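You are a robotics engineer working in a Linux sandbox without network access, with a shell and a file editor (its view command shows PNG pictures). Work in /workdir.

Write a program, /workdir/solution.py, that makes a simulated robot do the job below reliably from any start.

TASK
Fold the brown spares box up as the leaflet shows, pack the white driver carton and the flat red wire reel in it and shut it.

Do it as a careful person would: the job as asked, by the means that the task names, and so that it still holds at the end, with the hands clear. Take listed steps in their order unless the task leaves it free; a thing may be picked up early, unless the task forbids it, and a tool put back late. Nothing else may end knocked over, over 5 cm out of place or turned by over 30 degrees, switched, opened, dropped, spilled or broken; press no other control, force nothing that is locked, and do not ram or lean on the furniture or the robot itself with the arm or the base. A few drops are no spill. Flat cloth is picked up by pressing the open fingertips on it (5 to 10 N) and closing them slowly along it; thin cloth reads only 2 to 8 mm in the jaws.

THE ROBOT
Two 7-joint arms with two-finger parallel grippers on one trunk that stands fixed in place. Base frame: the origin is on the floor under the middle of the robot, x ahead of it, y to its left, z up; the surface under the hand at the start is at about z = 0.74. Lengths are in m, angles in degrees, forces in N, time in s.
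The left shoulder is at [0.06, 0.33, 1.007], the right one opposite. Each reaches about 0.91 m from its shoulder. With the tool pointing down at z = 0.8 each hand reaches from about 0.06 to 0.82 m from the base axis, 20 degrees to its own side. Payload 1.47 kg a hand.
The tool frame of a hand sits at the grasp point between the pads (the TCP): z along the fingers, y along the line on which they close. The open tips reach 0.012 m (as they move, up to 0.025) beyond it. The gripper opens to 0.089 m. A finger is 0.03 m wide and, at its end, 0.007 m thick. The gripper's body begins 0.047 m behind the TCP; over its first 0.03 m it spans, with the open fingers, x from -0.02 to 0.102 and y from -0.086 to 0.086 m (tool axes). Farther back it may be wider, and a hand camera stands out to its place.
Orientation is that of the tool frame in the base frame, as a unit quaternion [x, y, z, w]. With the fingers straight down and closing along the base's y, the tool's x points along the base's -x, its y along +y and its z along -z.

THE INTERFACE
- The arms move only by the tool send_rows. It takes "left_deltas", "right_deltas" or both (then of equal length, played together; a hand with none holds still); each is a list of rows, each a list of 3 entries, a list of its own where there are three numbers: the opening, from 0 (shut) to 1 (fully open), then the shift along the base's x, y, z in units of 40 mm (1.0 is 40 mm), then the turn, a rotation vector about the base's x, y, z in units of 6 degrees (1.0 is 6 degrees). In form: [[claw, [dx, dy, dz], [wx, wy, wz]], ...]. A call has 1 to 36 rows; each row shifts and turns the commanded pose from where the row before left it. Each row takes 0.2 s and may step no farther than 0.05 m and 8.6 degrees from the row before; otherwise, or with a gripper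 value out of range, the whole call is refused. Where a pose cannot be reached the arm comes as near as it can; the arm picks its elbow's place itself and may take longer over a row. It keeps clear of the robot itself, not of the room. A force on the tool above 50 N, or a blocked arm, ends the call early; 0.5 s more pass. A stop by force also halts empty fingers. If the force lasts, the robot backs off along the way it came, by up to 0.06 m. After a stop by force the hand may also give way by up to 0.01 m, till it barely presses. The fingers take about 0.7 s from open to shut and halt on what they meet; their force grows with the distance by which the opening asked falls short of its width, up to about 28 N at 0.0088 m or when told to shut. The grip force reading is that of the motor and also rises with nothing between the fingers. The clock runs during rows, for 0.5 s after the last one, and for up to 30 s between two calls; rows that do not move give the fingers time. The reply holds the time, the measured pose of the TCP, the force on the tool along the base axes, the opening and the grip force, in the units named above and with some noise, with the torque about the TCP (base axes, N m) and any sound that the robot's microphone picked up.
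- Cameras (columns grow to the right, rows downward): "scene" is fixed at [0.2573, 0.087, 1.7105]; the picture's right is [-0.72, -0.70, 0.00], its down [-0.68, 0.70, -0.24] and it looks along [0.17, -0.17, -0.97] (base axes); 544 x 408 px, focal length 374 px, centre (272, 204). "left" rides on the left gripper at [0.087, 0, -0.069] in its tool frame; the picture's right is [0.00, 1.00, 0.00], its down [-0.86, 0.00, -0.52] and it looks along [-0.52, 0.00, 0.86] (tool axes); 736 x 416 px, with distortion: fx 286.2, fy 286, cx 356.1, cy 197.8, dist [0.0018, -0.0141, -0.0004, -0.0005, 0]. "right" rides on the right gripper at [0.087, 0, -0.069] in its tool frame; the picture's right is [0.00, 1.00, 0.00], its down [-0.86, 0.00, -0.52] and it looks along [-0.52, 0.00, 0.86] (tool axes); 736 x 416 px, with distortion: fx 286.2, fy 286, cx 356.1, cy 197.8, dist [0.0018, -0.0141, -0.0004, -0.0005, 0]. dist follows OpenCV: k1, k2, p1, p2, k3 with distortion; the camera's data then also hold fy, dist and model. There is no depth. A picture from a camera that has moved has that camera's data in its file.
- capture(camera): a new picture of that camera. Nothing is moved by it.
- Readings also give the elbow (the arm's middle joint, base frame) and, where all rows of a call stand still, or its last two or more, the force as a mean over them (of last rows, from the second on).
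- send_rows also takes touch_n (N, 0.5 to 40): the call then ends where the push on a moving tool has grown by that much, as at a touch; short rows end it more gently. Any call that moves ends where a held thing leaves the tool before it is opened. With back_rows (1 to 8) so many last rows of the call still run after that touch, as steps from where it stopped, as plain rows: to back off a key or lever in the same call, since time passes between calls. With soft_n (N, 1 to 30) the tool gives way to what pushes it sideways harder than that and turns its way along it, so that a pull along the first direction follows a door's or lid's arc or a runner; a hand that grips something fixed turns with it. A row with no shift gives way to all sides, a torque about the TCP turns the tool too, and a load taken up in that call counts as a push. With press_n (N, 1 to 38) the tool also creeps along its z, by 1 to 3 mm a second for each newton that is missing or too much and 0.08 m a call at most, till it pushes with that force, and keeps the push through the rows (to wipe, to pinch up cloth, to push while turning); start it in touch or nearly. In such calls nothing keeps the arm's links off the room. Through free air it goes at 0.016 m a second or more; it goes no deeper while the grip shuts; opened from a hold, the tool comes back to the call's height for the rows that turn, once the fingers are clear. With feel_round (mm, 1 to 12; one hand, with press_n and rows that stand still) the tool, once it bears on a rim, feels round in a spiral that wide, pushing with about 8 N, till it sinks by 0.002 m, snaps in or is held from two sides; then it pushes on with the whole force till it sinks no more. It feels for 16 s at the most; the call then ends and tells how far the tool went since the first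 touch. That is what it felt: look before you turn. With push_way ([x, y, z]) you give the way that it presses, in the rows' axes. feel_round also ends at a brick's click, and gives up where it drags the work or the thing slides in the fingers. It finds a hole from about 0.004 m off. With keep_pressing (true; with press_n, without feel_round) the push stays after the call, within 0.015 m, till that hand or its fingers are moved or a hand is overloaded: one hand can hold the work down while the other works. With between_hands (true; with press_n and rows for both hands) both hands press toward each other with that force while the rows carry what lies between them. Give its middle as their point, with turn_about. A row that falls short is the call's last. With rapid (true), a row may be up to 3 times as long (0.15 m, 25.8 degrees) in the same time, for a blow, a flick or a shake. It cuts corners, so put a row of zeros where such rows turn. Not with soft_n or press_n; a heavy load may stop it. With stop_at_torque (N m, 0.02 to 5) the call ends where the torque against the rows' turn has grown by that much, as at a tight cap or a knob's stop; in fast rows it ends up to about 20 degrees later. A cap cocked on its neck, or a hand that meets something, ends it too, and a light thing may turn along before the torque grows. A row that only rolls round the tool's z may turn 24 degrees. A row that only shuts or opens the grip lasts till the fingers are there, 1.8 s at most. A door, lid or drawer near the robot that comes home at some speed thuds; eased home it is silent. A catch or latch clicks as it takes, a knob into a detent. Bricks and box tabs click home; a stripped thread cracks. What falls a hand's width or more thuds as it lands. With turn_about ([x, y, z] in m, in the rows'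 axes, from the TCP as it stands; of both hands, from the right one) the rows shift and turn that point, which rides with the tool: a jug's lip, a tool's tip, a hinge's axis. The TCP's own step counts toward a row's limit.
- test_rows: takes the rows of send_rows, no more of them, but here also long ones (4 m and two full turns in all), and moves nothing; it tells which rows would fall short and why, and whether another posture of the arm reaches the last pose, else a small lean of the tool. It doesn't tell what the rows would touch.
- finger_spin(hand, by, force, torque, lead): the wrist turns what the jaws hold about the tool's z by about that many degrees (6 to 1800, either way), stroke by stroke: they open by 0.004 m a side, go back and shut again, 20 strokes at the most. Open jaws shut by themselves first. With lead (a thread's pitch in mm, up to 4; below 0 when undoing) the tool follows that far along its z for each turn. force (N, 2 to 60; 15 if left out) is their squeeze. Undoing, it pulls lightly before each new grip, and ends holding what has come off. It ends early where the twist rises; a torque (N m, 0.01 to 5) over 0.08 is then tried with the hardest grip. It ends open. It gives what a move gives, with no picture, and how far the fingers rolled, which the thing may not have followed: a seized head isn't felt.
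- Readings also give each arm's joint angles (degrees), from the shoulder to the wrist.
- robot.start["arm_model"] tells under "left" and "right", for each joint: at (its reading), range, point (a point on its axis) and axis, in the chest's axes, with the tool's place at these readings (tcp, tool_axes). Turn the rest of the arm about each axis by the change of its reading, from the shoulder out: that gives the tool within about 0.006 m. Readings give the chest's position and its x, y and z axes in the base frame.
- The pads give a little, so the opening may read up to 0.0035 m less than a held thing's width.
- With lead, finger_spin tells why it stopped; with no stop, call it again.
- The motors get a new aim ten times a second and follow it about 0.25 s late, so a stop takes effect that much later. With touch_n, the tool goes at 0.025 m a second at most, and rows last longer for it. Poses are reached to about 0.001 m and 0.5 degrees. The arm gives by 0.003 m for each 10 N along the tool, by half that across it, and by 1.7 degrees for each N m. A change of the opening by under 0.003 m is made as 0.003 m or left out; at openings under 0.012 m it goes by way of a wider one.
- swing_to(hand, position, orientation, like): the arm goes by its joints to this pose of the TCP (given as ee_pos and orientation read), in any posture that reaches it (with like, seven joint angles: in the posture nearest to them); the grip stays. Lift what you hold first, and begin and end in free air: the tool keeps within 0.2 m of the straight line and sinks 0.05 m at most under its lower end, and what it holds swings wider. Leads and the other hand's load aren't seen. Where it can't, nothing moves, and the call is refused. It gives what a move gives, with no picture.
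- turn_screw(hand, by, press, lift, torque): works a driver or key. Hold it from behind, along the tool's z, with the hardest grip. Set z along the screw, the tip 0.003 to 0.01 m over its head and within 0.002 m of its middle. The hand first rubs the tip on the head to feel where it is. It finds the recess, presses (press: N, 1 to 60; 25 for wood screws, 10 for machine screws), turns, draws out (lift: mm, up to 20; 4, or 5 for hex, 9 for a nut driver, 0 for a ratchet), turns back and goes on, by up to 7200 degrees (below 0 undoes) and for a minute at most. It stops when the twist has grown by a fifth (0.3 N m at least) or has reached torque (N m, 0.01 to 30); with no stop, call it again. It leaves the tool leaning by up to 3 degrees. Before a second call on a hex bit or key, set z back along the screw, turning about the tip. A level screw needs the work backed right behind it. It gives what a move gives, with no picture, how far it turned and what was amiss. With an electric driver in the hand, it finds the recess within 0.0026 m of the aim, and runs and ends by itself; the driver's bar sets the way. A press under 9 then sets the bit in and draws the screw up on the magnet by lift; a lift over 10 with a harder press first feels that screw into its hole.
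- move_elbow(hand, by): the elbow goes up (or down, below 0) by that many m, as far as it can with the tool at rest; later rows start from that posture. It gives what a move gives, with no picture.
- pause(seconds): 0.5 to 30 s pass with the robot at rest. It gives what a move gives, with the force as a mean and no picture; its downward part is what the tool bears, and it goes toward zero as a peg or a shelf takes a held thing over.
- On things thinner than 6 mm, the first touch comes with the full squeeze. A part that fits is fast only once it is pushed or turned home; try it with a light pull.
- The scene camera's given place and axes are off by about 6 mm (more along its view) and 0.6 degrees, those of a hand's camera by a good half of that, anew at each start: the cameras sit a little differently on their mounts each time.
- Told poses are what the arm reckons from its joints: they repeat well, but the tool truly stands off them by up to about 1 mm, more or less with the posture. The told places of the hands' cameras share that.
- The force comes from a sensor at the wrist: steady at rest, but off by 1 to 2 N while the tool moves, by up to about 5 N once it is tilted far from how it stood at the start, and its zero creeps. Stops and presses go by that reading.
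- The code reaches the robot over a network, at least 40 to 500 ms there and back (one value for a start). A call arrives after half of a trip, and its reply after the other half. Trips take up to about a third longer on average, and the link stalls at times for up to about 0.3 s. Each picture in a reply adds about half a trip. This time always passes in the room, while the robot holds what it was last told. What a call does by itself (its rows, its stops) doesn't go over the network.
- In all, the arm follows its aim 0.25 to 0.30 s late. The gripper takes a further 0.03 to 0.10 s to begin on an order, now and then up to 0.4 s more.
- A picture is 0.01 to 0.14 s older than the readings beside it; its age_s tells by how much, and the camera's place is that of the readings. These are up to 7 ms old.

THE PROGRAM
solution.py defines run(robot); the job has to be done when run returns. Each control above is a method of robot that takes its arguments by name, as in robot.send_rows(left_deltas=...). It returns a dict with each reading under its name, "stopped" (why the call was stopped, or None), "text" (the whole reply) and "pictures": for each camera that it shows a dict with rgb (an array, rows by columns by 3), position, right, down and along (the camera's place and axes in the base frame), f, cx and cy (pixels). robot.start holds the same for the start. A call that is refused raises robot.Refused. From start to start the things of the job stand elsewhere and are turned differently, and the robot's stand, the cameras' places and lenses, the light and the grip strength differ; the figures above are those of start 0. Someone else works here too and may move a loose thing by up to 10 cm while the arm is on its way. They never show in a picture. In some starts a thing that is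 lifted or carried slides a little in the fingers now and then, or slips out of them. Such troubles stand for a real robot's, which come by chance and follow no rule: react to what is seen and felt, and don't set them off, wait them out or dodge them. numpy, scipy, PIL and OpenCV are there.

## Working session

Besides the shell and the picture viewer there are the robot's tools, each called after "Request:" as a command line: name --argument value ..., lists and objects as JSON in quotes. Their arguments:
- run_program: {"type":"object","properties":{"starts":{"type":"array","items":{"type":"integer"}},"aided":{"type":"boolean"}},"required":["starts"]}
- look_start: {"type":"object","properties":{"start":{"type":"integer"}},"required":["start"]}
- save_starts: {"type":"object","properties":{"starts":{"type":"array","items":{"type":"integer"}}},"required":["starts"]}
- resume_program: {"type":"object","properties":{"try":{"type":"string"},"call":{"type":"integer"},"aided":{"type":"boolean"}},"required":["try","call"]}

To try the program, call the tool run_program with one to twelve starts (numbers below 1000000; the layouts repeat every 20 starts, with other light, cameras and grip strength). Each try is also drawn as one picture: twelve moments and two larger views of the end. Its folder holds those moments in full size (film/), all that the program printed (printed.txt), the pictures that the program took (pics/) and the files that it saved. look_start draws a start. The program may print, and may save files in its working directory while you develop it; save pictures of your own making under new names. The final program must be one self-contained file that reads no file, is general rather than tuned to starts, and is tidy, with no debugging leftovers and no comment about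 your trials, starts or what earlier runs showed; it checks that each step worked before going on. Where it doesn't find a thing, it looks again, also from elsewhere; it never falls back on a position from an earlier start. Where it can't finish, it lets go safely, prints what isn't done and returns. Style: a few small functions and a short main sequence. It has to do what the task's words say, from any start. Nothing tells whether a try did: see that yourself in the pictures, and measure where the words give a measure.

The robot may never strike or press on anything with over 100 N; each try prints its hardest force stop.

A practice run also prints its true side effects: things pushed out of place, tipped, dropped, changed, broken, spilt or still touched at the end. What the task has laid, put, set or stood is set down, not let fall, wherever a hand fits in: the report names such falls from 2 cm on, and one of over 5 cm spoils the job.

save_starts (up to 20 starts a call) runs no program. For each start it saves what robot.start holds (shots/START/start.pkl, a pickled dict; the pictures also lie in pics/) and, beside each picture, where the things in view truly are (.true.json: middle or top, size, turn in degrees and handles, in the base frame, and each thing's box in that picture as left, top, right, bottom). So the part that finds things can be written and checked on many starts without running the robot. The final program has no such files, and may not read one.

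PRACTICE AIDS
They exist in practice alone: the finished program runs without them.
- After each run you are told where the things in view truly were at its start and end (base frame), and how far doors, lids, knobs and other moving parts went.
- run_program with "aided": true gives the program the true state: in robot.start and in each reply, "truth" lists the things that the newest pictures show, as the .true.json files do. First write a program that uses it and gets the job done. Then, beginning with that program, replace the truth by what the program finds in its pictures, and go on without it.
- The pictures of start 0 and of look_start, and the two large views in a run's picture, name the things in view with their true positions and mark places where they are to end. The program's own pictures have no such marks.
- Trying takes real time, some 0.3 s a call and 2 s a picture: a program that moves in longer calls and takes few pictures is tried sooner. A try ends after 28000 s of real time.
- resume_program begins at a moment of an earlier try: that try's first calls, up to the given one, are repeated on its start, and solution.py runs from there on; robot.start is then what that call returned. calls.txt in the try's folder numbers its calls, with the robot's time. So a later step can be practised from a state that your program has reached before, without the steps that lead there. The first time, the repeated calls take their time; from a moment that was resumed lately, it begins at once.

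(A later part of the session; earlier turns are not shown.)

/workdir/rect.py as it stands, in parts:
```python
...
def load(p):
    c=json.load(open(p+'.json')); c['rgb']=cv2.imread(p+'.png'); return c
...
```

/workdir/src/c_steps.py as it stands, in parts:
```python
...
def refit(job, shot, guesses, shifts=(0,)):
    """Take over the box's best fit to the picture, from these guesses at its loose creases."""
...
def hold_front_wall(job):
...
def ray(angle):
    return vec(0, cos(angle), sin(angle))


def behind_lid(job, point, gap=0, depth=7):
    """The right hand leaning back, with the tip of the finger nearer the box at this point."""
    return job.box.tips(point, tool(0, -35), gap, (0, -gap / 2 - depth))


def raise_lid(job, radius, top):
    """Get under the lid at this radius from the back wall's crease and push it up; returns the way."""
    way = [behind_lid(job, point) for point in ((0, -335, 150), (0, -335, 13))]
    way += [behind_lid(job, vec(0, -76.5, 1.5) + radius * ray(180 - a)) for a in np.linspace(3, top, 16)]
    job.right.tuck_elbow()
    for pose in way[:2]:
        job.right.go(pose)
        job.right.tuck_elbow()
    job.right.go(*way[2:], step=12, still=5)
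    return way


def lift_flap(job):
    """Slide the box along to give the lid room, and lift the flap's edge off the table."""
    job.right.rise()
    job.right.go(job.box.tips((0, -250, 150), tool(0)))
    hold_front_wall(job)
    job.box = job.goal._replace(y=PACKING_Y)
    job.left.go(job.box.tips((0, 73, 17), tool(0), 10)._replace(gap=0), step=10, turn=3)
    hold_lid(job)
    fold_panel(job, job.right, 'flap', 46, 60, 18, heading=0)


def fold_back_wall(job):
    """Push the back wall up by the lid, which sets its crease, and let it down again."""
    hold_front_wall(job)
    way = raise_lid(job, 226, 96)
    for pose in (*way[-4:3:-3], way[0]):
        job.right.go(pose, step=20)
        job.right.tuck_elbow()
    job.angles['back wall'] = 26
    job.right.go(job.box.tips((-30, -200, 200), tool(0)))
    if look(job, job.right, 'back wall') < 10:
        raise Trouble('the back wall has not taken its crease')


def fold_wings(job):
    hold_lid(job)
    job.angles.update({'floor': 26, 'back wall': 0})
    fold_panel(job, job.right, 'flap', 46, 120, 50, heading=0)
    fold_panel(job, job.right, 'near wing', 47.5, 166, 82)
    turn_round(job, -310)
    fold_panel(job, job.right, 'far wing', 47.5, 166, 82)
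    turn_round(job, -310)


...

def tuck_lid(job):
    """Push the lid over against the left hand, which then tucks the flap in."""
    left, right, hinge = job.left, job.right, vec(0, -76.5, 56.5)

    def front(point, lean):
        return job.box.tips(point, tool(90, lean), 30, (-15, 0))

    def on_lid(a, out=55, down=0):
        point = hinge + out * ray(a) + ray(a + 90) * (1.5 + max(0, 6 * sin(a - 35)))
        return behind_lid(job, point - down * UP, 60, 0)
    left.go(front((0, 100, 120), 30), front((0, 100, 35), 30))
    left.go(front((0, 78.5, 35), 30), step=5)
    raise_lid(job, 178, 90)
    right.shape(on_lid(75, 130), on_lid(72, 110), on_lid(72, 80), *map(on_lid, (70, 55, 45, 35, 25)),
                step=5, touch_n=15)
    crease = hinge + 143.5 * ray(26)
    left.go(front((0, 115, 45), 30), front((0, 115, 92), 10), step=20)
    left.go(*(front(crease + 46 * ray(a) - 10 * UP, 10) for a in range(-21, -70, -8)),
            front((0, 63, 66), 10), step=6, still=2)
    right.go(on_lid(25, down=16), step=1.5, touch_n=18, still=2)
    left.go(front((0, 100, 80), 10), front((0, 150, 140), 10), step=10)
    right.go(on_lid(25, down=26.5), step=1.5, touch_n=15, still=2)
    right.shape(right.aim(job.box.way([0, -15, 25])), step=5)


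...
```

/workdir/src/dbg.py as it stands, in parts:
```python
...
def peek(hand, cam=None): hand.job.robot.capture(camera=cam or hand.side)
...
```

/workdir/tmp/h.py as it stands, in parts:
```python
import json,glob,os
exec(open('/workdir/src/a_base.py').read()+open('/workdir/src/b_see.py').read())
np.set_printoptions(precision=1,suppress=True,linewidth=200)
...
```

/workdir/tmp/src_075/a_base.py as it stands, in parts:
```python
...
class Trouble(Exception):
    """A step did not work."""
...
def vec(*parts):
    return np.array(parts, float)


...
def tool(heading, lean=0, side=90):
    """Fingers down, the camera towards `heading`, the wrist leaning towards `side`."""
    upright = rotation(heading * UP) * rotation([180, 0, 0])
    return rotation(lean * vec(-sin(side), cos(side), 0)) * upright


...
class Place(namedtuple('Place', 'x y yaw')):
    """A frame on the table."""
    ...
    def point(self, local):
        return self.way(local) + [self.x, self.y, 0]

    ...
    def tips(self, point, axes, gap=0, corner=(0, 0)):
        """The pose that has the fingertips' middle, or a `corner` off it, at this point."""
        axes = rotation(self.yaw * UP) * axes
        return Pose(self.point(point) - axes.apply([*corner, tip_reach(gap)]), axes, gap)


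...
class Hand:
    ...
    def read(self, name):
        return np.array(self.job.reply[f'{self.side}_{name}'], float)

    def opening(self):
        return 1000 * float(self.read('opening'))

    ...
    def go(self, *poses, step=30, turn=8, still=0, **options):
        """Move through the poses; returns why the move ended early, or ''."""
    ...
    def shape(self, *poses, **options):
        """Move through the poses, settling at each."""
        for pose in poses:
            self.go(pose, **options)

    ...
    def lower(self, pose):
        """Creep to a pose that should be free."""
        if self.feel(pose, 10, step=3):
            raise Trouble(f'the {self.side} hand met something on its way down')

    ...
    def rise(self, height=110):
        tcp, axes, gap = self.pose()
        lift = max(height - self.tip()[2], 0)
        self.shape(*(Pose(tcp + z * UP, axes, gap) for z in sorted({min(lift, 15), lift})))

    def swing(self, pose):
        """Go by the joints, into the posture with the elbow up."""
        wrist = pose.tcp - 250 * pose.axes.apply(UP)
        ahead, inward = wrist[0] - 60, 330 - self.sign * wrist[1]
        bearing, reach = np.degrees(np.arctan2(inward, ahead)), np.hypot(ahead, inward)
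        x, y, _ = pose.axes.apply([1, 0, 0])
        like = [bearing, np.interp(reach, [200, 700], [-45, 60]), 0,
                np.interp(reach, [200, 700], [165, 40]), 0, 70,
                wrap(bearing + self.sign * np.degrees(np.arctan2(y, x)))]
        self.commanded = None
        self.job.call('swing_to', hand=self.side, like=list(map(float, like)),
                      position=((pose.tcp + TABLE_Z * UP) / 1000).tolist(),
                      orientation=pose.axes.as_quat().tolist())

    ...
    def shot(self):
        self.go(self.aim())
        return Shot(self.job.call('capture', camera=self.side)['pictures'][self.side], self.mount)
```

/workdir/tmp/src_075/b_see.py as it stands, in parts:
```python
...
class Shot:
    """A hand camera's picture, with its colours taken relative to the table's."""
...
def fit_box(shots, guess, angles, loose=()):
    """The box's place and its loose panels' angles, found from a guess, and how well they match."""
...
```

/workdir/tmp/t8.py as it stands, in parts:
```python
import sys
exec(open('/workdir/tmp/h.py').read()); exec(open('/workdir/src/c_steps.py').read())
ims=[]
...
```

```bash
cd /workdir && grep -v '^ *$' runs/082_start5294/printed.txt | cut -c1-150 | tail -19
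```

```text
   353 swing<exp r [ 0.1 -341.2 145.6] F[-0.1 -0.7 -0.1] g0.0 X-475 q[ 18 -19 -22 151 34 54 -25]
   354 exp<attempt r [ 0.3 -340.5 9.6] F[-0.5 -0.3 0. ] g0.0 X-428
   355 exp<attempt r [ 3.4 -315.3 11.9] F[ 0.3 -15.9 7.9] g0.0 X-424
   356 exp<attempt TRUE fw=90 iw=91.8 fbe=83 fs=89 fl=30 ns=89 wt=88.7 box(393,116,0.0)
   357 exp<attempt r [ 0.3 -304.3 43.8] F[-0.2 -3.6 0.4] g0.0 X-438
   358 exp<attempt TRUE fw=90 iw=91.8 fbe=83 fs=89 l=4 fl=47 ns=89 wt=88.8 box(393,111,0.0)
   359 exp<attempt r [ -0.4 -293.7 78.1] F[-0.4 -3.2 0.5] g0.0 X-452
   360 exp<attempt TRUE fw=90 iw=91.8 fbe=83 fs=89 l=9 fl=45 ns=89 wt=88.8 box(393,111,0.0)
   361 exp<attempt r [ 0.5 -278.6 110.1] F[-0.4 -2.4 -0.2] g0.0 X-461
   362 exp<attempt TRUE fw=90 iw=91.8 fbe=83 fs=89 l=13 fl=44 ns=89 wt=88.8 box(393,110,0.0)
   363 exp<attempt r [ -0.3 -255.7 142.4] F[-0.4 -2.2 -0.2] g0.0 X-466 q[ 25 -18 -13 151 43 46 -18]
   364 exp<attempt TRUE fw=90 iw=91.8 fbe=83 fs=89 l=18 fl=42 ns=89 wt=88.8 box(393,110,0.0, tilt 1)
   365 exp<attempt r [ 0.1 -227.2 170.9] F[-0.6 -2.1 -0.6] g0.0 X-466 q[ 26 -19 -9 149 42 47 -11]
   366 exp<attempt TRUE fw=90 iw=91.8 fbe=83 fs=89 l=22 fl=39 ns=89 wt=88.8 box(393,110,0.0, tilt 1)
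   367 exp<attempt r [ -0.2 -194.9 193.3] F[-0.5 -1.3 -0.5] g0.0 X-462
   368 exp<attempt TRUE fw=90 iw=91.8 fbe=83 fs=89 l=32 fl=36 ns=89 wt=88.8 box(393,110,0.0, tilt 1)
   369 exp<attempt r [ 0.1 -159.6 208.9] F[-0.7 -1.8 -0.3] g0.0 X-451
   370 exp<attempt TRUE fw=90 iw=91.8 fs=89 l=35 fl=35 ns=89 wt=88.8 box(393,110,0.0, tilt 1)
The box is folded, packed and shut.
```

```bash
cd /workdir && python3 - <<'E'
p='src/a_base.py'; s=open(p).read()
s=s.replace('''"""Go by the joints, into the posture with the elbow up."""''','''"""Go by the joints, into the posture with the elbow up and a little inward."""''')
s=s.replace("""        like = [bearing, np.interp(reach, [200, 700], [-45, 60]), 0,
""","""        like = [bearing - 25, np.interp(reach, [200, 700], [-45, 60]), 25,
""")
open(p,'w').write(s)
E
./ex 081_start5294 10 352 <<'E'
R.swing(behind_lid(job, (0, -335, 150)))
R.go(behind_lid(job, (0, -335, 11)))
for a, r in ((2.5,230), (12,226), (25,215), (38,195), (50,160), (60,120), (68,90), (76,72), (88,66)):
    R.go(behind_lid(job, vec(0, -76.5, 1.5) + r * ray(180 - a)), step=12)
    peek(L)
R.go(behind_lid(job, (0, -150, 90)), behind_lid(job, (0, -300, 120)), behind_lid(job, (0, -335, 150)), step=20)
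peek(L)
R.go(job.box.tips((-30, -200, 200), tool(0)))
peek(R)
E
```

```text
081_start5294 call 352
```

Request:
resume_program --try "081_start5294" --call 352 --aided true

```text
start 5294: the program ran to its end; ended at 695 s after 24 calls; force stops 0; side effects: spares box front is still touched; spares box inner is still touched; picture: runs/083_start5294/film.png
truly, at the start (base frame, m): brown spares box middle [0.413, -0.205, 0.741], turned 162.0 degrees; white driver carton middle [0.363, 0.183, 0.748], turned -96.0 degrees; brown spares box inside top [0.412, -0.207, 0.743], turned 162.0 degrees; flat red wire reel middle [0.469, 0.17, 0.748], turned -57.0 degrees; brown spares box inner wall middle [0.463, -0.047, 0.741], turned to -0.0 degrees (shut 90.0, open 0.0); brown spares box back wall middle [0.381, -0.304, 0.741], turned to -0.0 degrees (shut 90.0, open 0.0); brown spares box wall top middle [0.454, -0.076, 0.741], turned to -0.0 degrees (shut 90.0, open 0.0); brown spares box right side middle [0.299, -0.169, 0.741], turned to -0.0 degrees (shut 90.0, open 0.0); brown spares box right back ear middle [0.268, -0.267, 0.741], turned to 0.0 degrees (shut 90.0, open 0.0); brown spares box front wall middle [0.444, -0.106, 0.741], turned to -0.0 degrees (shut 90.0, open 0.0); brown spares box left side middle [0.526, -0.241, 0.741], turned to -0.0 degrees (shut 90.0, open 0.0); brown spares box right front ear middle [0.33, -0.071, 0.741], turned to -0.0 degrees (shut 90.0, open 0.0); brown spares box left back ear middle [0.495, -0.339, 0.741], turned to 0.0 degrees (shut 90.0, open 0.0); brown spares box lid middle [0.351, -0.399, 0.741], turned to 0.0 degrees (shut 90.0, open 0.0); blue workshop t-shirt middle [0.578, 0.358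, 0.784], its own corners (two of the hem, then the upper outer ends) [[0.672, 0.366, 0.744], [0.568, 0.339, 0.742], [0.658, 0.487, 0.752], [0.647, 0.298, 0.741]], the middle of its top edge [0.467, 0.39, 0.744], 12% lying open; brown spares box right lid wing middle [0.247, -0.369, 0.741], turned to 0.0 degrees (shut 90.0, open 0.0)
truly, at the end (base frame, m): brown spares box middle [0.393, 0.11, 0.742], turned 180.0 degrees; white driver carton middle [0.324, 0.329, 0.748], turned 179.0 degrees; brown spares box inside top [0.393, 0.108, 0.743], turned 180.0 degrees; flat red wire reel middle [0.323, 0.445, 0.748], turned -52.0 degrees; brown spares box inner wall middle [0.393, 0.18, 0.77], turned to 91.8 degrees (shut 90.0, open 0.0); brown spares box front wall middle [0.393, 0.187, 0.769], turned to 89.6 degrees (shut 90.0, open 0.0); brown spares box wall top middle [0.393, 0.183, 0.797], turned to 88.8 degrees (shut 90.0, open 0.0); brown spares box right front ear middle [0.33, 0.183, 0.77], turned to 89.6 degrees (shut 90.0, open 0.0); brown spares box left front ear middle [0.455, 0.183, 0.77], turned to 89.6 degrees (shut 90.0, open 0.0); brown spares box right side middle [0.301, 0.11, 0.77], turned to 89.1 degrees (shut 90.0, open 0.0); brown spares box left side middle [0.485, 0.11, 0.769], turned to 89.2 degrees (shut 90.0, open 0.0); brown spares box right back ear middle [0.33, 0.035, 0.77], turned to 85.8 degrees (shut 90.0, open 0.0); brown spares box left back ear middle [0.455, 0.033, 0.77], turned to 82.6 degrees (shut 90.0, open 0.0); brown spares box back wall middle [0.393, 0.006, 0.742], turned to -0.5 degrees (shut 90.0, open 0.0); brown spares box lid flap middle [0.392, -0.173, 0.784], turned to 55.6 degrees (shut 90.0, open 0.0); brown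 spares box lid middle [0.393, -0.092, 0.752], turned to 9.2 degrees (shut 90.0, open 0.0)
truly, parts that move: brown spares box inner wall turns from 90 (shut) to 0 (open) degrees: -0 at the start, -0 to 91.8 on the way, 91.8 at the end; brown spares box back wall turns from 90 (shut) to 0 (open) degrees: -0 at the start, -1.2 to -0 on the way, -0.5 at the end; brown spares box wall top turns from 90 (shut) to 0 (open) degrees: -0 at the start, -0 to 88.8 on the way, 88.8 at the end; brown spares box right side turns from 90 (shut) to 0 (open) degrees: -0 at the start, -0 to 89.2 on the way, 89.1 at the end; brown spares box right back ear turns from 90 (shut) to 0 (open) degrees: 0 at the start, 0 to 85.8 on the way, 85.8 at the end; brown spares box front wall turns from 90 (shut) to 0 (open) degrees: -0 at the start, -0 to 90.2 on the way, 89.6 at the end; brown spares box left side turns from 90 (shut) to 0 (open) degrees: -0 at the start, -0 to 89.2 on the way, 89.2 at the end; brown spares box right front ear turns from 90 (shut) to 0 (open) degrees: -0 at the start, -0 to 89.6 on the way, 89.6 at the end
```

```bash
cd /workdir && grep -v '^ *$' runs/083_start5294/printed.txt | cut -c1-150 | tail -26 | sed 's/fw=90 iw=[0-9.]* //; s/wt=[0-9.]* //; s/[fn]s=89 //g; s/exp<attempt//'
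```

```text
#STEP 0 exp 352 {"goal": [393.0, 24.0, 0.0], "box": [390.2745291914962, 110.65476852229864, -0.12497977114442475], "angles": {"near side": 90.0, "far 
   353 swing<exp r [ 0.3 -341.1 145.6] F[-1. -0.5 -0.1] g0.0 X-452 q[ 4 -18 -9 150 38 57 -28]
   354  r [ -0.6 -340.1 8.2] F[-0.4 -0.7 -0.3] g0.0 X-436
   355  r [ 2.3 -318.3 8.9] F[ -0.9 -12.3 4.8] g0.0 X-431
   356  TRUE fbe=83 fl=28 box(393,115,0.0)
   357  r [ 0.1 -304.5 43.7] F[-0.4 -3.7 0.2] g0.0 X-437
   358  TRUE fbe=83 l=4 fl=46 box(393,112,0.0)
   359  r [ -0.3 -278. 88.2] F[-0.6 -3.9 0.6] g0.0 X-441
   360  TRUE fbe=83 l=12 fl=61 box(393,112,0.0)
   361  r [ 0.4 -236.9 117.2] F[-0.7 -3.3 0.8] g0.0 X-439
   362  TRUE fbe=83 l=20 fl=90 box(393,111,0.0)
   363  r [ -0.8 -185. 119. ] F[-0.4 -0.8 -0.3] g0.0 X-425
   364  TRUE fbe=83 l=8 fl=56 box(393,110,0.0)
   365  r [ 0.7 -142.5 101.7] F[-0.3 -0.8 0. ] g0.0 X-402
   366  TRUE fbe=83 l=8 fl=56 box(393,110,0.0)
   367  r [ -0.3 -115.2 81.2] F[-0.4 -0.7 -0.2] g0.0 X-381
   368  TRUE fbe=83 l=8 box(393,110,0.0)
   369  r [ 0.1 -99.7 67.5] F[-0.4 -0.5 -0.2] g0.0 X-367
   370  TRUE fbe=83 l=9 box(393,110,0.0)
   371  r [ 0.6 -84.6 63.1] F[-0.5 -0.7 -0.2] g0.0 X-358
   372  TRUE fbe=83 l=9 box(393,110,0.0)
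   373  r [ -0.4 -341.1 146.1] F[-1. -0.9 -0.5] g0.0 X-451
   374  TRUE fbe=83 l=9 fl=56 box(393,110,0.0)
   375  r [ -29.2 -199.9 200.4] F[ 0.1 -0.2 0.4] g0.0 X-399
   376  TRUE fbe=83 l=9 fl=56 box(393,110,0.0)
The box is folded, packed and shut.
```

View /workdir/tmp/m.png

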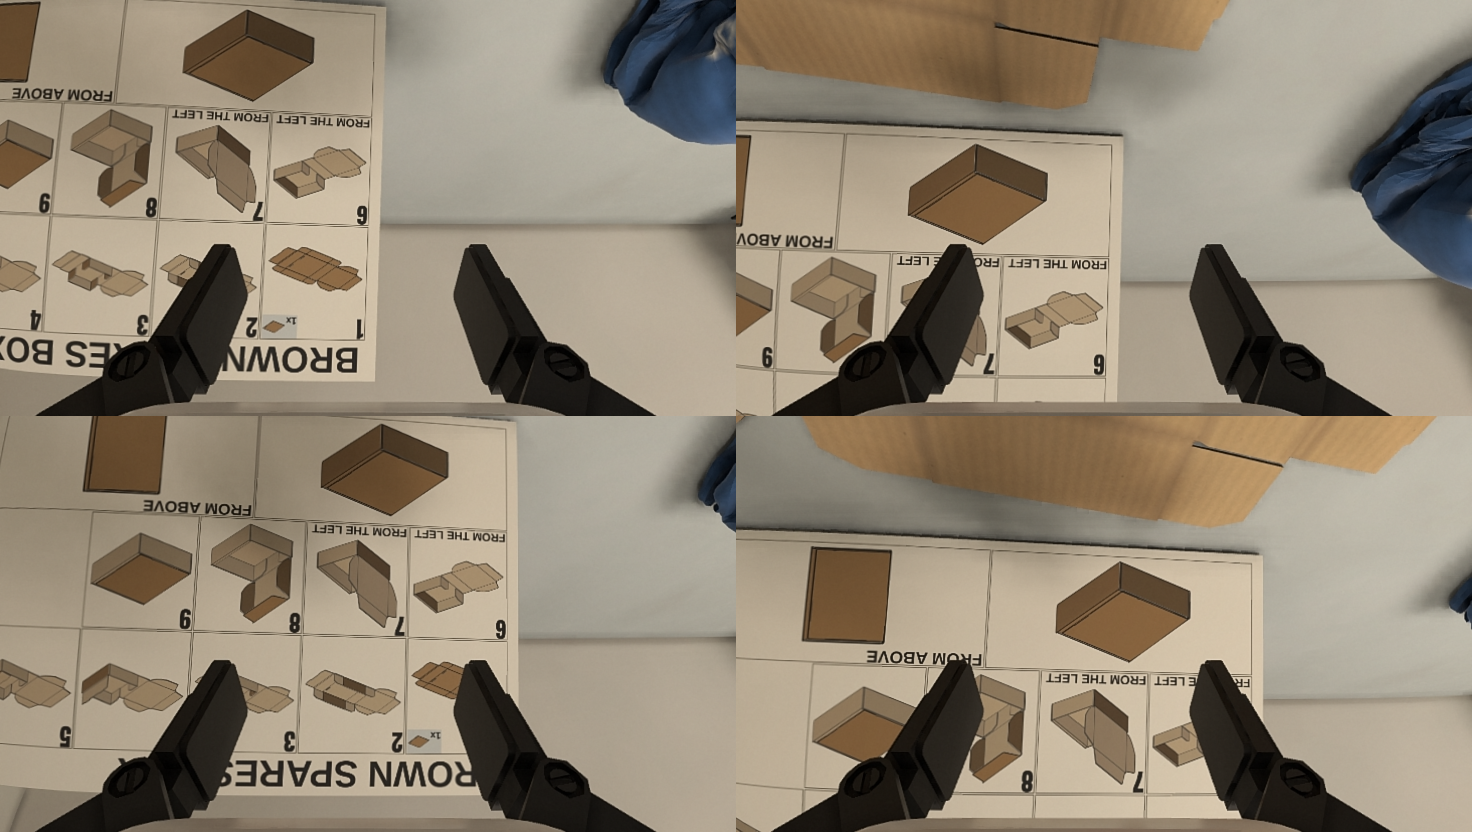

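```bash
cd /workdir && python3 - <<'E'
p='src/c_steps.py'; s=open(p).read()
a=s.index('def fold_back_wall(job):'); b=s.index('def fold_wings(job):')
s=s[:a]+'''def take_flap(job):
    """Hook the lifted flap's edge with one finger, tip it up and pinch it."""
    hand, crease = job.right, vec(0, -275, 1.5)

    def at(point):
        return job.box.tips(point, tool(0, -25), 40, (0, 21.5))
    hand.rise()
    hand.swing(at((0, -324, 110)))
    hand.go(at((0, -324, 110)), at((0, -324, 40)))
    hand.lower(at((0, -324, 8)))
    hand.go(*(at(crease + 46 * ray(180 - a) - 20 * ray(115)) for a in range(33, 66, 8)), step=4)
    hand.shape(job.box.tips(crease + 26 * ray(115), tool(0, -25)), step=4, still=4)
    if not 1.5 < hand.opening() < 5:
        raise Trouble('the flap is not in the fingers')


def fold_back_wall(job):
    """Draw the back wall up by the flap, with the lid taut, and let it down again."""
    hand = job.right

    def at(a, gap=0):
        crease, lean = vec(0, -76.5, 1.5) + 200.5 * ray(180 - a), a / 3 - 25
        return job.box.tips(crease + 26 * ray(90 - lean), tool(0, lean), gap)
    hold_front_wall(job)
    take_flap(job)
    hand.go(*map(at, range(4, 93, 4)), still=5)
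    hand.go(*map(at, range(84, 35, -8)), at(36, 50))
    hand.rise(230)
    hand.go(job.box.tips((-30, -200, 230), tool(0)))
    refit(job, hand.shot(), [{'back wall': 28, 'lid': 1}, {'back wall': 3, 'lid': 20}])
    if job.angles['back wall'] < 15:
        raise Trouble('the back wall has not taken its crease')


'''+s[b:]
open(p,'w').write(s)
E
./ex 081_start5294 10 352 <<'E'
def at(a, gap=0):
    crease, lean = vec(0, -76.5, 1.5) + 200.5 * ray(180 - a), a / 3 - 25
    return job.box.tips(crease + 26 * ray(90 - lean), tool(0, lean), gap)
take_flap(job); peek(L)
for k in range(4, 93, 16):
    R.go(*map(at, range(k, min(k+16,93), 4)), still=2); peek(L)
R.go(*map(at, range(84, 35, -8)), at(36, 50))
R.rise(230)
R.go(job.box.tips((-30, -200, 230), tool(0)))
refit(job, R.shot(), [{'back wall': 28, 'lid': 1}, {'back wall': 3, 'lid': 20}])
E
cat > lf <<'E'
#!/bin/bash
# lf RUNPREFIX n : compact log
cd /workdir; for d in runs/$1*; do echo "== $d"; grep -v '^ *$' $d/printed.txt | grep -v '^#STEP' | tail -${2:-40} | sed 's/fw=90 iw=[0-9.]* //; s/wt=[0-9.]* //; s/[fn]s=89 //g; s/<attempt//; s/^ *//' | cut -c1-${3:-130}; done
E
chmod +x lf
```

```text
081_start5294 call 352
```

Request:
resume_program --try "081_start5294" --call 352 --aided true

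```text
start 5294: the program ran to its end; ended at 704 s after 25 calls; force stops 0; side effects: spares box front is still touched; spares box inner is still touched; picture: runs/084_start5294/film.png
truly, at the start (base frame, m): brown spares box middle [0.413, -0.205, 0.741], turned 162.0 degrees; white driver carton middle [0.363, 0.183, 0.748], turned -96.0 degrees; brown spares box inside top [0.412, -0.207, 0.743], turned 162.0 degrees; flat red wire reel middle [0.469, 0.17, 0.748], turned -57.0 degrees; brown spares box inner wall middle [0.463, -0.047, 0.741], turned to -0.0 degrees (shut 90.0, open 0.0); brown spares box back wall middle [0.381, -0.304, 0.741], turned to -0.0 degrees (shut 90.0, open 0.0); brown spares box wall top middle [0.454, -0.076, 0.741], turned to -0.0 degrees (shut 90.0, open 0.0); brown spares box right side middle [0.299, -0.169, 0.741], turned to -0.0 degrees (shut 90.0, open 0.0); brown spares box right back ear middle [0.268, -0.267, 0.741], turned to 0.0 degrees (shut 90.0, open 0.0); brown spares box front wall middle [0.444, -0.106, 0.741], turned to -0.0 degrees (shut 90.0, open 0.0); brown spares box left side middle [0.526, -0.241, 0.741], turned to -0.0 degrees (shut 90.0, open 0.0); brown spares box right front ear middle [0.33, -0.071, 0.741], turned to -0.0 degrees (shut 90.0, open 0.0); brown spares box left back ear middle [0.495, -0.339, 0.741], turned to 0.0 degrees (shut 90.0, open 0.0); brown spares box lid middle [0.351, -0.399, 0.741], turned to 0.0 degrees (shut 90.0, open 0.0); blue workshop t-shirt middle [0.578, 0.358, 0.784], its own corners (two of the hem, then the upper outer ends) [[0.672, 0.366, 0.744], [0.568, 0.339, 0.742], [0.658, 0.487, 0.752], [0.647, 0.298, 0.741]], the middle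 of its top edge [0.467, 0.39, 0.744], 12% lying open; brown spares box right lid wing middle [0.247, -0.369, 0.741], turned to 0.0 degrees (shut 90.0, open 0.0)
truly, at the end (base frame, m): brown spares box middle [0.393, 0.11, 0.742], turned 180.0 degrees; white driver carton middle [0.324, 0.329, 0.748], turned 179.0 degrees; brown spares box inside top [0.393, 0.108, 0.743], turned 180.0 degrees; flat red wire reel middle [0.323, 0.445, 0.748], turned -52.0 degrees; brown spares box inner wall middle [0.393, 0.18, 0.77], turned to 90.0 degrees (shut 90.0, open 0.0); brown spares box front wall middle [0.393, 0.187, 0.77], turned to 89.6 degrees (shut 90.0, open 0.0); brown spares box wall top middle [0.393, 0.183, 0.797], turned to 90.6 degrees (shut 90.0, open 0.0); brown spares box right front ear middle [0.33, 0.183, 0.77], turned to 89.6 degrees (shut 90.0, open 0.0); brown spares box left front ear middle [0.455, 0.183, 0.77], turned to 89.6 degrees (shut 90.0, open 0.0); brown spares box right side middle [0.301, 0.11, 0.77], turned to 89.3 degrees (shut 90.0, open 0.0); brown spares box left side middle [0.485, 0.11, 0.769], turned to 89.3 degrees (shut 90.0, open 0.0); brown spares box lid flap middle [0.392, -0.154, 0.856], turned to 19.1 degrees (shut 90.0, open 0.0); brown spares box right back ear middle [0.33, 0.035, 0.769], turned to 86.1 degrees (shut 90.0, open 0.0); brown spares box left back ear middle [0.455, 0.034, 0.769], turned to 83.9 degrees (shut 90.0, open 0.0); brown spares box back wall middle [0.393, 0.009, 0.755], turned to 29.6 degrees (shut 90.0, open 0.0); brown spares box lid middle [0.393, -0.077, 0.804], turned to -0.1 degrees (shut 90.0, open 0.0)
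truly, parts that move: brown spares box inner wall turns from 90 (shut) to 0 (open) degrees: -0 at the start, -0 to 91.8 on the way, 90 at the end; brown spares box back wall turns from 90 (shut) to 0 (open) degrees: -0 at the start, -0 to 81.4 on the way, 29.6 at the end; brown spares box wall top turns from 90 (shut) to 0 (open) degrees: -0 at the start, -0 to 90.6 on the way, 90.6 at the end; brown spares box right side turns from 90 (shut) to 0 (open) degrees: -0 at the start, -0 to 89.3 on the way, 89.3 at the end; brown spares box right back ear turns from 90 (shut) to 0 (open) degrees: 0 at the start, 0 to 89 on the way, 86.1 at the end; brown spares box front wall turns from 90 (shut) to 0 (open) degrees: -0 at the start, -0 to 90.5 on the way, 89.6 at the end; brown spares box left side turns from 90 (shut) to 0 (open) degrees: -0 at the start, -0 to 89.3 on the way, 89.3 at the end; brown spares box right front ear turns from 90 (shut) to 0 (open) degrees: -0 at the start, -0 to 89.6 on the way, 89.6 at the end
```

```bash
cd /workdir && ./lf 084
```

```text
== runs/084_start5294
353 rise<take_flap r [ 0.6 -245.2 170.1] F[-0.7 -0.9 0.3] g0.0 X-419
354 swing<take_flap r [ 0.8 -304.4 118.1] F[-0.5 -0.6 0.2] g0.0 X-452 q[ 14 -17 -5 152 33 45 -14]
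355 take_flap<exp r [ -0.3 -304.7 49.4] F[-0.7 -0.7 0. ] g40.0 X-436
356 feel<lower r [ 0.2 -305.1 17.4] F[-0.6 -0.6 0.3] g40.0 X-423
357 take_flap<exp r [ -0.5 -267.4 34.7] F[-0.6 -3.9 0.5] g40.5 X-419
358 take_flap<exp r [ -0.1 -280.2 25.8] F[-0.3 9.6 -0.1] g3.3 X-419
359 exp TRUE fbe=83 l=3 fl=57 box(393,104,0.0, tilt 1)
360 exp r [ -0.9 -273.3 79.5] F[ 0.3 10.9 -4.4] g3.3 X-435
361 exp TRUE fbe=83 l=6 fl=50 box(394,101,0.0, tilt 4)
362 exp r [ -1.8 -249.6 130.1] F[ 0.3 7.2 -5.6] g3.3 X-436
363 exp TRUE fbe=83 l=8 fl=40 box(394,102,-1.0, tilt 5)
364 exp r [ -1.3 -213.2 172.3] F[ 0.1 3.4 -6.2] g2.9 X-425
365 exp TRUE l=9 fl=29 box(395,103,0.0, tilt 6)
366 exp r [ -1.3 -165. 206.8] F[-0.5 1.5 -7.1] g2.9 X-404
367 exp TRUE l=7 fl=19 box(395,104,0.0, tilt 8)
368 exp r [ -0.8 -110.1 224.4] F[-0.6 -0.9 -6.7] g2.9 X-370
369 exp TRUE bw=69 l=6 fl=8 box(396,105,0.0, tilt 8)
370 exp r [ -0.9 -66.8 226.9] F[-0.4 -2.4 -7.1] g2.9 X-334
371 exp TRUE bw=81 l=6 box(395,105,0.0, tilt 9)
372 exp r [ -0.5 -243.8 145.1] F[ 0. -1.2 0.7] g49.9 X-434
373 rise<exp r [ -1.5 -243.9 160.2] F[-0.6 -0.8 0.2] g49.9 X-436
374 rise<exp r [ -0.5 -243.9 230.6] F[-0.4 -0.9 0.2] g49.9 X-444
375 exp r [ -29.5 -200. 230. ] F[-0.4 -1.1 0.8] g0.0 X-417
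376 shot<exp r [ -29.6 -199.7 230.1] F[-0.6 -1.1 0.7] g0.0 X-417
377 shot<exp TRUE bw=30 fbe=84 fl=19 box(393,110,0.0)
* fit_box (389.2,109.4,-0.2) 726 bw=28 l=-0
* fit_box (389.1,108.8,-0.9) 572 bw=19 l=10
The box is folded, packed and shut.
```

```bash
cd /workdir && python3 - <<'E'
p='src/c_steps.py'; s=open(p).read()
a=s.index('def behind_lid(job'); b=s.index('def lift_flap(job):')
s=s[:a]+s[b:]
a=s.index('def take_flap(job):'); b=s.index('def fold_wings(job):')
s=s[:a]+'''def on_flap(job, angle, gap=0):
    """The right hand on the flap, with the back wall and the lid in line at this angle."""
    crease, lean = vec(0, -76.5, 1.5) + 199 * ray(180 - angle), angle / 3 - 25
    return job.box.tips(crease + 17 * ray(90 - lean), tool(0, lean), gap)


def take_flap(job):
    """Hook the lifted flap's edge with one finger, tip it up and pinch it."""
    hand = job.right

    def at(point):
        return job.box.tips(point, tool(0, -25), 40, (0, 21.5))
    hand.rise()
    hand.swing(at((0, -324, 110)))
    hand.go(at((0, -324, 110)), at((0, -324, 40)))
    hand.lower(at((0, -324, 8)))
    hand.go(*(at(vec(0, -275, 1.5) + 46 * ray(180 - a) - 20 * ray(115)) for a in range(33, 66, 8)), step=4)
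    hand.shape(on_flap(job, 2.5), step=4, still=4)
    if not 1.5 < hand.opening() < 5:
        raise Trouble('the flap is not in the fingers')


def fold_back_wall(job):
    """Draw the back wall up by the flap, which sets its crease, and let it down again."""
    hand = job.right
    hold_front_wall(job)
    take_flap(job)
    hand.go(*(on_flap(job, angle) for angle in range(4, 93, 4)), still=5)
    hand.go(*(on_flap(job, angle) for angle in range(84, 35, -8)), on_flap(job, 36, 50))
    hand.rise(230)
    hand.go(job.box.tips((-30, -200, 230), tool(0)))
    refit(job, hand.shot(), [{'back wall': 28, 'lid': 1}, {'back wall': 3, 'lid': 20}])
    if job.angles['back wall'] < 22:
        raise Trouble('the back wall has not taken its crease')


'''+s[b:]
s=s.replace("job.angles.update({'floor': 26, 'back wall': 0})","job.angles.update({'floor': 26, 'back wall': 0, 'lid': 0})")
s=s.replace('''def tuck_lid(job):
''','''def behind_lid(job, point, gap=0, depth=7):
    """The right hand leaning back, with the tip of the finger nearer the box at this point."""
    return job.box.tips(point, tool(0, -35), gap, (0, -gap / 2 - depth))


def raise_lid(job):
    """Get under the lid and push it upright."""
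    way = [behind_lid(job, point) for point in ((0, -335, 150), (0, -335, 13))]
    job.right.swing(way[0])
    job.right.go(*way)
    job.right.go(*(behind_lid(job, vec(0, -76.5, 1.5) + 178 * ray(180 - a)) for a in np.linspace(3, 90, 16)),
                 step=12, still=5)


def tuck_lid(job):
''')
s=s.replace("raise_lid(job, 178, 90)","raise_lid(job)")
open(p,'w').write(s)
E
cat > tmp/t14.py <<'E'
import sys,glob,pickle,cv2,numpy as np
exec(''.join(open(f'/workdir/src/{f}.py').read() for f in ('a_base','b_see','c_steps')))
for d in sum((sorted(glob.glob(f'/workdir/runs/{p}*')) for p in sys.argv[1:]),[]):
    f=open(d+'/looks.pkl','rb')
    while True:
        try: n,st,pic,mount,box,ang,name,tr=pickle.load(f)
        except EOFError: break
        if 'fold_back_wall' not in st: continue
        pic['rgb']=cv2.imdecode(pic['rgb'],1); sh=Shot(pic,mount)
        r=[fit_box([sh],Place(*box),{**ang,**g},g) for g in ({'back wall': 28, 'lid': 1}, {'back wall': 3, 'lid': 20})]
        print(d[-13:],n,'true',[tr.get(k,{}).get('now') for k in ('back wall','lid')],[(round(x[2]),round(x[1]['back wall']),round(x[1]['lid'])) for x in r])
E
python3 tmp/t14.py 081_start5294 075 | sed 's/np.float64//g'; ./bd
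```

```text
081_start5294 370 true [4.5, 13.0] [(628, 4, 13), (664, 3, 15)]
075_start1019 395 true [None, 4.1] [(687, 29, 6), (647, 28, 7)]
075_start1116 373 true [None, 3.0] [(710, 31, 3), (688, 28, 7)]
075_start1211 369 true [None, 7.4] [(698, 28, 9), (670, 25, 12)]
/075_start818 387 true [None, 3.6] [(684, 29, 4), (653, 26, 7)]
/075_start906 424 true [None, 9.5] [(710, 27, 11), (627, 18, 21)]
```

Request:
run_program --starts '[5294,5378]' --aided true

```text
start 5294: the program ran to its end; ended at 1095 s after 580 calls; force stops 1, the hardest at 50 N; side effects: none; picture: runs/085_start5294/film.png
truly, at the start (base frame, m): brown spares box middle [0.413, -0.205, 0.741], turned 162.0 degrees; white driver carton middle [0.363, 0.183, 0.748], turned -96.0 degrees; brown spares box inside top [0.412, -0.207, 0.743], turned 162.0 degrees; flat red wire reel middle [0.469, 0.17, 0.748], turned -57.0 degrees; brown spares box inner wall middle [0.463, -0.047, 0.741], turned to -0.0 degrees (shut 90.0, open 0.0); brown spares box back wall middle [0.381, -0.304, 0.741], turned to -0.0 degrees (shut 90.0, open 0.0); brown spares box wall top middle [0.454, -0.076, 0.741], turned to -0.0 degrees (shut 90.0, open 0.0); brown spares box right side middle [0.299, -0.169, 0.741], turned to -0.0 degrees (shut 90.0, open 0.0); brown spares box right back ear middle [0.268, -0.267, 0.741], turned to 0.0 degrees (shut 90.0, open 0.0); brown spares box front wall middle [0.444, -0.106, 0.741], turned to -0.0 degrees (shut 90.0, open 0.0); brown spares box left side middle [0.526, -0.241, 0.741], turned to -0.0 degrees (shut 90.0, open 0.0); brown spares box right front ear middle [0.33, -0.071, 0.741], turned to -0.0 degrees (shut 90.0, open 0.0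); brown spares box left back ear middle [0.495, -0.339, 0.741], turned to 0.0 degrees (shut 90.0, open 0.0); brown spares box lid middle [0.351, -0.399, 0.741], turned to 0.0 degrees (shut 90.0, open 0.0); blue workshop t-shirt middle [0.578, 0.358, 0.784], its own corners (two of the hem, then the upper outer ends) [[0.672, 0.366, 0.744], [0.568, 0.339, 0.742], [0.658, 0.487, 0.752], [0.647, 0.298, 0.741]], the middle of its top edge [0.467, 0.39, 0.744], 12% lying open; brown spares box right lid wing middle [0.247, -0.369, 0.741], turned to 0.0 degrees (shut 90.0, open 0.0)
truly, at the end (base frame, m): brown spares box middle [0.397, 0.109, 0.741], turned -180.0 degrees; brown spares box wall top middle [0.396, 0.182, 0.797], turned to 89.5 degrees (shut 90.0, open 0.0); brown spares box lid middle [0.397, 0.102, 0.795], turned to 93.1 degrees (shut 90.0, open 0.0); brown spares box lid flap middle [0.396, 0.174, 0.771], turned to 86.7 degrees (shut 90.0, open 0.0); brown spares box inner wall middle [0.396, 0.179, 0.769], turned to 89.8 degrees (shut 90.0, open 0.0); brown spares box front wall middle [0.396, 0.186, 0.769], turned to 89.5 degrees (shut 90.0, open 0.0); brown spares box left lid wing middle [0.484, 0.105, 0.774], turned to 88.1 degrees (shut 90.0, open 0.0); brown spares box right lid wing middle [0.309, 0.105, 0.774], turned to 88.1 degrees (shut 90.0, open 0.0); brown spares box left side middle [0.488, 0.109, 0.769], turned to 89.4 degrees (shut 90.0, open 0.0); brown spares box right side middle [0.305, 0.109, 0.769], turned to 89.4 degrees (shut 90.0, open 0.0); brown spares box back wall middle [0.397, 0.031, 0.769], turned to 87.7 degrees (shut 90.0, open 0.0); brown spares box left back ear middle [0.459, 0.035, 0.769], turned to 89.5 degrees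 (shut 90.0, open 0.0); blue workshop t-shirt middle [0.578, 0.358, 0.783], its own corners (two of the hem, then the upper outer ends) [[0.672, 0.366, 0.744], [0.568, 0.339, 0.742], [0.658, 0.487, 0.752], [0.647, 0.298, 0.741]], the middle of its top edge [0.467, 0.39, 0.744], 12% lying open; box leaflet middle [0.694, -0.173, 0.873], turned -85.0 degrees
truly, parts that move: brown spares box inner wall turns from 90 (shut) to 0 (open) degrees: -0 at the start, -7.5 to 108.5 on the way, 89.8 at the end; brown spares box back wall turns from 90 (shut) to 0 (open) degrees: -0 at the start, -0.5 to 90.5 on the way, 87.7 at the end; brown spares box wall top turns from 90 (shut) to 0 (open) degrees: -0 at the start, -0 to 113.2 on the way, 89.5 at the end; brown spares box right side turns from 90 (shut) to 0 (open) degrees: -0 at the start, -0 to 137.3 on the way, 89.4 at the end; brown spares box right back ear turns from 90 (shut) to 0 (open) degrees: 0 at the start, -5.4 to 164 on the way, 89.5 at the end; brown spares box front wall turns from 90 (shut) to 0 (open) degrees: -0 at the start, -0.1 to 91.1 on the way, 89.5 at the end; brown spares box left side turns from 90 (shut) to 0 (open) degrees: -0 at the start, -0 to 141.6 on the way, 89.4 at the end; brown spares box right front ear turns from 90 (shut) to 0 (open) degrees: -0 at the start, -5.4 to 159 on the way, 89.6 at the end

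start 5378: the program ran to its end; ended at 1129 s after 543 calls; force stops 0; side effects: none; picture: runs/085_start5378/film.png
truly, at the start (base frame, m): brown spares box middle [0.41, -0.123, 0.741], turned -169.0 degrees; white driver carton middle [0.347, 0.224, 0.748], turned 172.0 degrees; brown spares box inside top [0.41, -0.124, 0.743], turned -169.0 degrees; flat red wire reel middle [0.437, 0.189, 0.748], turned -99.0 degrees; brown spares box left side middle [0.527, -0.1, 0.741], turned to -0.0 degrees (shut 90.0, open 0.0); brown spares box front wall middle [0.39, -0.02, 0.741], turned to -0.0 degrees (shut 90.0, open 0.0); brown spares box left front ear middle [0.507, 0.001, 0.741], turned to -0.0 degrees (shut 90.0, open 0.0); brown spares box back wall middle [0.43, -0.225, 0.741], turned to -0.0 degrees (shut 90.0, open 0.0); brown spares box wall top middle [0.384, 0.01, 0.741], turned to -0.0 degrees (shut 90.0, open 0.0); brown spares box left back ear middle [0.546, -0.201, 0.741], turned to 0.0 degrees (shut 90.0, open 0.0); box leaflet middle [0.681, 0.011, 0.873], turned -85.0 degrees; brown spares box inner wall middle [0.378, 0.04, 0.741], turned to -0.0 degrees (shut 90.0, open 0.0); brown spares box right side middle [0.293, -0.146, 0.741], turned to -0.0 degrees (shut 90.0, open 0.0); brown spares box right front ear middle [0.273, -0.045, 0.741], turned to -0.0 degrees (shut 90.0, open 0.0); brown spares box right back ear middle [0.313, -0.246, 0.741], turned to 0.0 degrees (shut 90.0, open 0.0); brown spares box lid middle [0.449, -0.322, 0.741], turned to 0.0 degrees (shut 90.0, open 0.0)
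truly, at the end (base frame, m): brown spares box middle [0.383, 0.112, 0.741], turned -179.0 degrees; brown spares box wall top middle [0.382, 0.186, 0.797], turned to 89.2 degrees (shut 90.0, open 0.0); brown spares box lid middle [0.383, 0.105, 0.796], turned to 92.8 degrees (shut 90.0, open 0.0); brown spares box lid flap middle [0.382, 0.177, 0.772], turned to 87.0 degrees (shut 90.0, open 0.0); brown spares box inner wall middle [0.382, 0.182, 0.769], turned to 90.1 degrees (shut 90.0, open 0.0); brown spares box front wall middle [0.382, 0.189, 0.769], turned to 89.5 degrees (shut 90.0, open 0.0); brown spares box left lid wing middle [0.471, 0.109, 0.775], turned to 88.1 degrees (shut 90.0, open 0.0); brown spares box right lid wing middle [0.295, 0.107, 0.775], turned to 88.1 degrees (shut 90.0, open 0.0); brown spares box left side middle [0.475, 0.113, 0.769], turned to 89.3 degrees (shut 90.0, open 0.0); brown spares box right side middle [0.291, 0.111, 0.769], turned to 89.3 degrees (shut 90.0, open 0.0); brown spares box back wall middle [0.384, 0.035, 0.769], turned to 87.7 degrees (shut 90.0, open 0.0); brown spares box left back ear middle [0.446, 0.039, 0.769], turned to 89.5 degrees (shut 90.0, open 0.0); box leaflet middle [0.681, 0.011, 0.873], turned -85.0 degrees; blue workshop t-shirt middle [0.578, 0.407, 0.784], its own corners (two of the hem, then the upper outer ends) [[0.672, 0.416, 0.744], [0.568, 0.388, 0.742], [0.659, 0.536, 0.752], [0.647, 0.348, 0.741]], the middle of its top edge [0.468, 0.44, 0.744], 12% lying open
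truly, parts that move: brown spares box left side turns from 90 (shut) to 0 (open) degrees: -0 at the start, -0 to 142 on the way, 89.3 at the end; brown spares box front wall turns from 90 (shut) to 0 (open) degrees: -0 at the start, -0 to 91 on the way, 89.5 at the end; brown spares box left front ear turns from 90 (shut) to 0 (open) degrees: -0 at the start, -15.8 to 162.7 on the way, 89.6 at the end; brown spares box back wall turns from 90 (shut) to 0 (open) degrees: -0 at the start, -0.1 to 90.5 on the way, 87.7 at the end; brown spares box wall top turns from 90 (shut) to 0 (open) degrees: -0 at the start, -0 to 111.5 on the way, 89.2 at the end; brown spares box left back ear turns from 90 (shut) to 0 (open) degrees: 0 at the start, -15.7 to 162 on the way, 89.5 at the end; brown spares box inner wall turns from 90 (shut) to 0 (open) degrees: -0 at the start, -6.9 to 108.1 on the way, 90.1 at the end; brown spares box right side turns from 90 (shut) to 0 (open) degrees: -0 at the start, -0 to 138.2 on the way, 89.3 at the end
```

```bash
cd /workdir; ./sm 085 130; grep -E " X-(4[6-9]|5)" runs/085_start5378/printed.txt | sed 's/F\[[^]]*\] //; s/^ *//' | cut -c1-120
```

```text
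== 085_start5294 0:0 1:41 2:107 2:147 3:181 4:199 5:232 6:249 7:281 8:319 9:342 10:383 11:402 12:488 13:502 14:540 
128 push<pry r [-155.8 18.5 0.7] F[-0.5 -0.2 0.1] g0.0 X-395 STOP the force on the tool passed its limit at 50
Trouble: the right arm ran into something.
181 shot<look MOVED leaflet [2. 0. 0.]
* pry False
* pry False
The box is folded, packed and shut.
== 085_start5378 0:0 1:42 2:109 3:143 4:161 5:194 6:211 7:243 8:281 9:305 10:346 11:365 12:451 13:465 14:503 
* pry False
* pry False
The box is folded, packed and shut.
7 swing<survey r [ 433.6 -179.7 320.2] g88.8 X-477 q[ 23 -36 4 142 -14 47 34]
8 grip<survey r [ 439.8 -179.7 309.8] g0.0 X-479 q[ 23 -36 3 142 -14 47 34]
11 shot<survey r [ 439.8 -179.7 309.8] g0.0 X-479 q[ 23 -36 3 142 -14 47 34]
13 rise<stand_by r [ 439.8 -179.7 309.8] g0.0 X-479 q[ 23 -36 3 142 -14 47 34]
14 stand_by<calibrate r [ 430.2 -330.2 229.9] g0.0 X-475 q[ 20 -21 -18 132 -7 67 6]
15 tuck_elbow<stand_by r [ 430.1 -330. 229.9] g0.0 X-476 q[ 20 -21 -18 132 -7 67 6]
49 swing<survey r [ 439.9 -180.3 310.2] g0.0 X-479 q[ 23 -36 3 142 -15 47 34]
50 grip<survey r [ 439.9 -180.2 310.2] g0.0 X-479 q[ 23 -36 3 142 -15 48 34]
53 shot<survey r [ 439.9 -180.2 310.2] g0.0 X-479 q[ 23 -36 3 142 -15 48 34]
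55 rise<stand_by r [ 439.9 -180.2 310.2] g0.0 X-479 q[ 23 -36 3 142 -15 48 34]
56 stand_by<clear_place r [ 430.5 -330.4 229.9] g0.0 X-477 q[ 21 -21 -18 132 -7 68 6]
57 tuck_elbow<stand_by r [ 429.8 -330.4 229.8] g0.0 X-477 q[ 21 -21 -18 132 -7 68 6]
101 tuck_elbow<survey r [ 429.9 -330.3 229.8] g0.0 X-477 q[ 21 -21 -18 132 -7 68 6]
102 rise<survey r [ 429.8 -330.3 245.1] g0.0 X-477 q[ 21 -22 -18 130 -7 70 6]
103 rise<survey r [ 429.4 -330.4 299.5] g0.0 X-477 q[ 21 -22 -17 122 -6 79 6]
104 swing<survey r [ 439.8 -179.5 309.6] g0.0 X-476 q[ 22 -36 4 142 -14 48 34]
105 grip<survey r [ 440. -179.8 309.6] g0.0 X-476 q[ 23 -36 4 142 -14 48 34]
108 shot<survey r [ 440. -179.8 309.6] g0.0 X-476 q[ 23 -36 4 142 -14 48 34]
110 rise<stand_by r [ 440. -179.8 309.6] g0.0 X-476 q[ 23 -36 4 142 -14 48 34]
111 stand_by<fold_near_side r [ 430.1 -329.9 230.8] g0.0 X-475 q[ 20 -21 -17 132 -6 68 6]
112 tuck_elbow<stand_by r [ 430.1 -329.7 231. ] g0.0 X-475 q[ 20 -21 -17 132 -6 68 6]
119 rise<fold_panel r [ -22.4 -205.9 231.2] g0.0 X-475 q[ 20 -21 -17 132 -6 68 6]
120 fold_panel<fold_near_side r [-111.8 20.8 169.5] g0.0 X-465
121 rise<look r [-111.5 20.4 169.8] g0.0 X-465
122 shot<look r [-111.5 20.4 169.8] g0.0 X-465
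124 fold_panel<fold_near_side r [-166.3 20.2 120.4] g0.0 X-484 q[ 38 -36 7 163 5 53 31]
140 fold_panel<fold_near_side r [-111.6 20.4 170. ] g0.0 X-463
141 rise<look r [-111.8 20.4 169.8] g0.0 X-462
142 shot<look r [-111.8 20.5 169.8] g0.0 X-462
147 slide_blank<attempt r [-60.5 1.2 170.2] g0.0 X-467 q[ 44 -20 -11 142 -4 57 -64]
148 rise<look r [-60.5 1.1 170.2] g0.0 X-467 q[ 44 -20 -11 142 -4 57 -64]
149 shot<look r [-60.5 1.1 170.2] g0.0 X-467 q[ 44 -20 -11 142 -4 57 -64]
212 hold_floor<fold_front_ears r [ 0.1 -150.4 169.4] g0.0 X-480 q[ 28 -24 -12 151 32 46 -3]
216 rise<hold_down r [ 0.3 -150.1 169.4] g0.0 X-480 q[ 28 -24 -12 151 32 46 -3]
```

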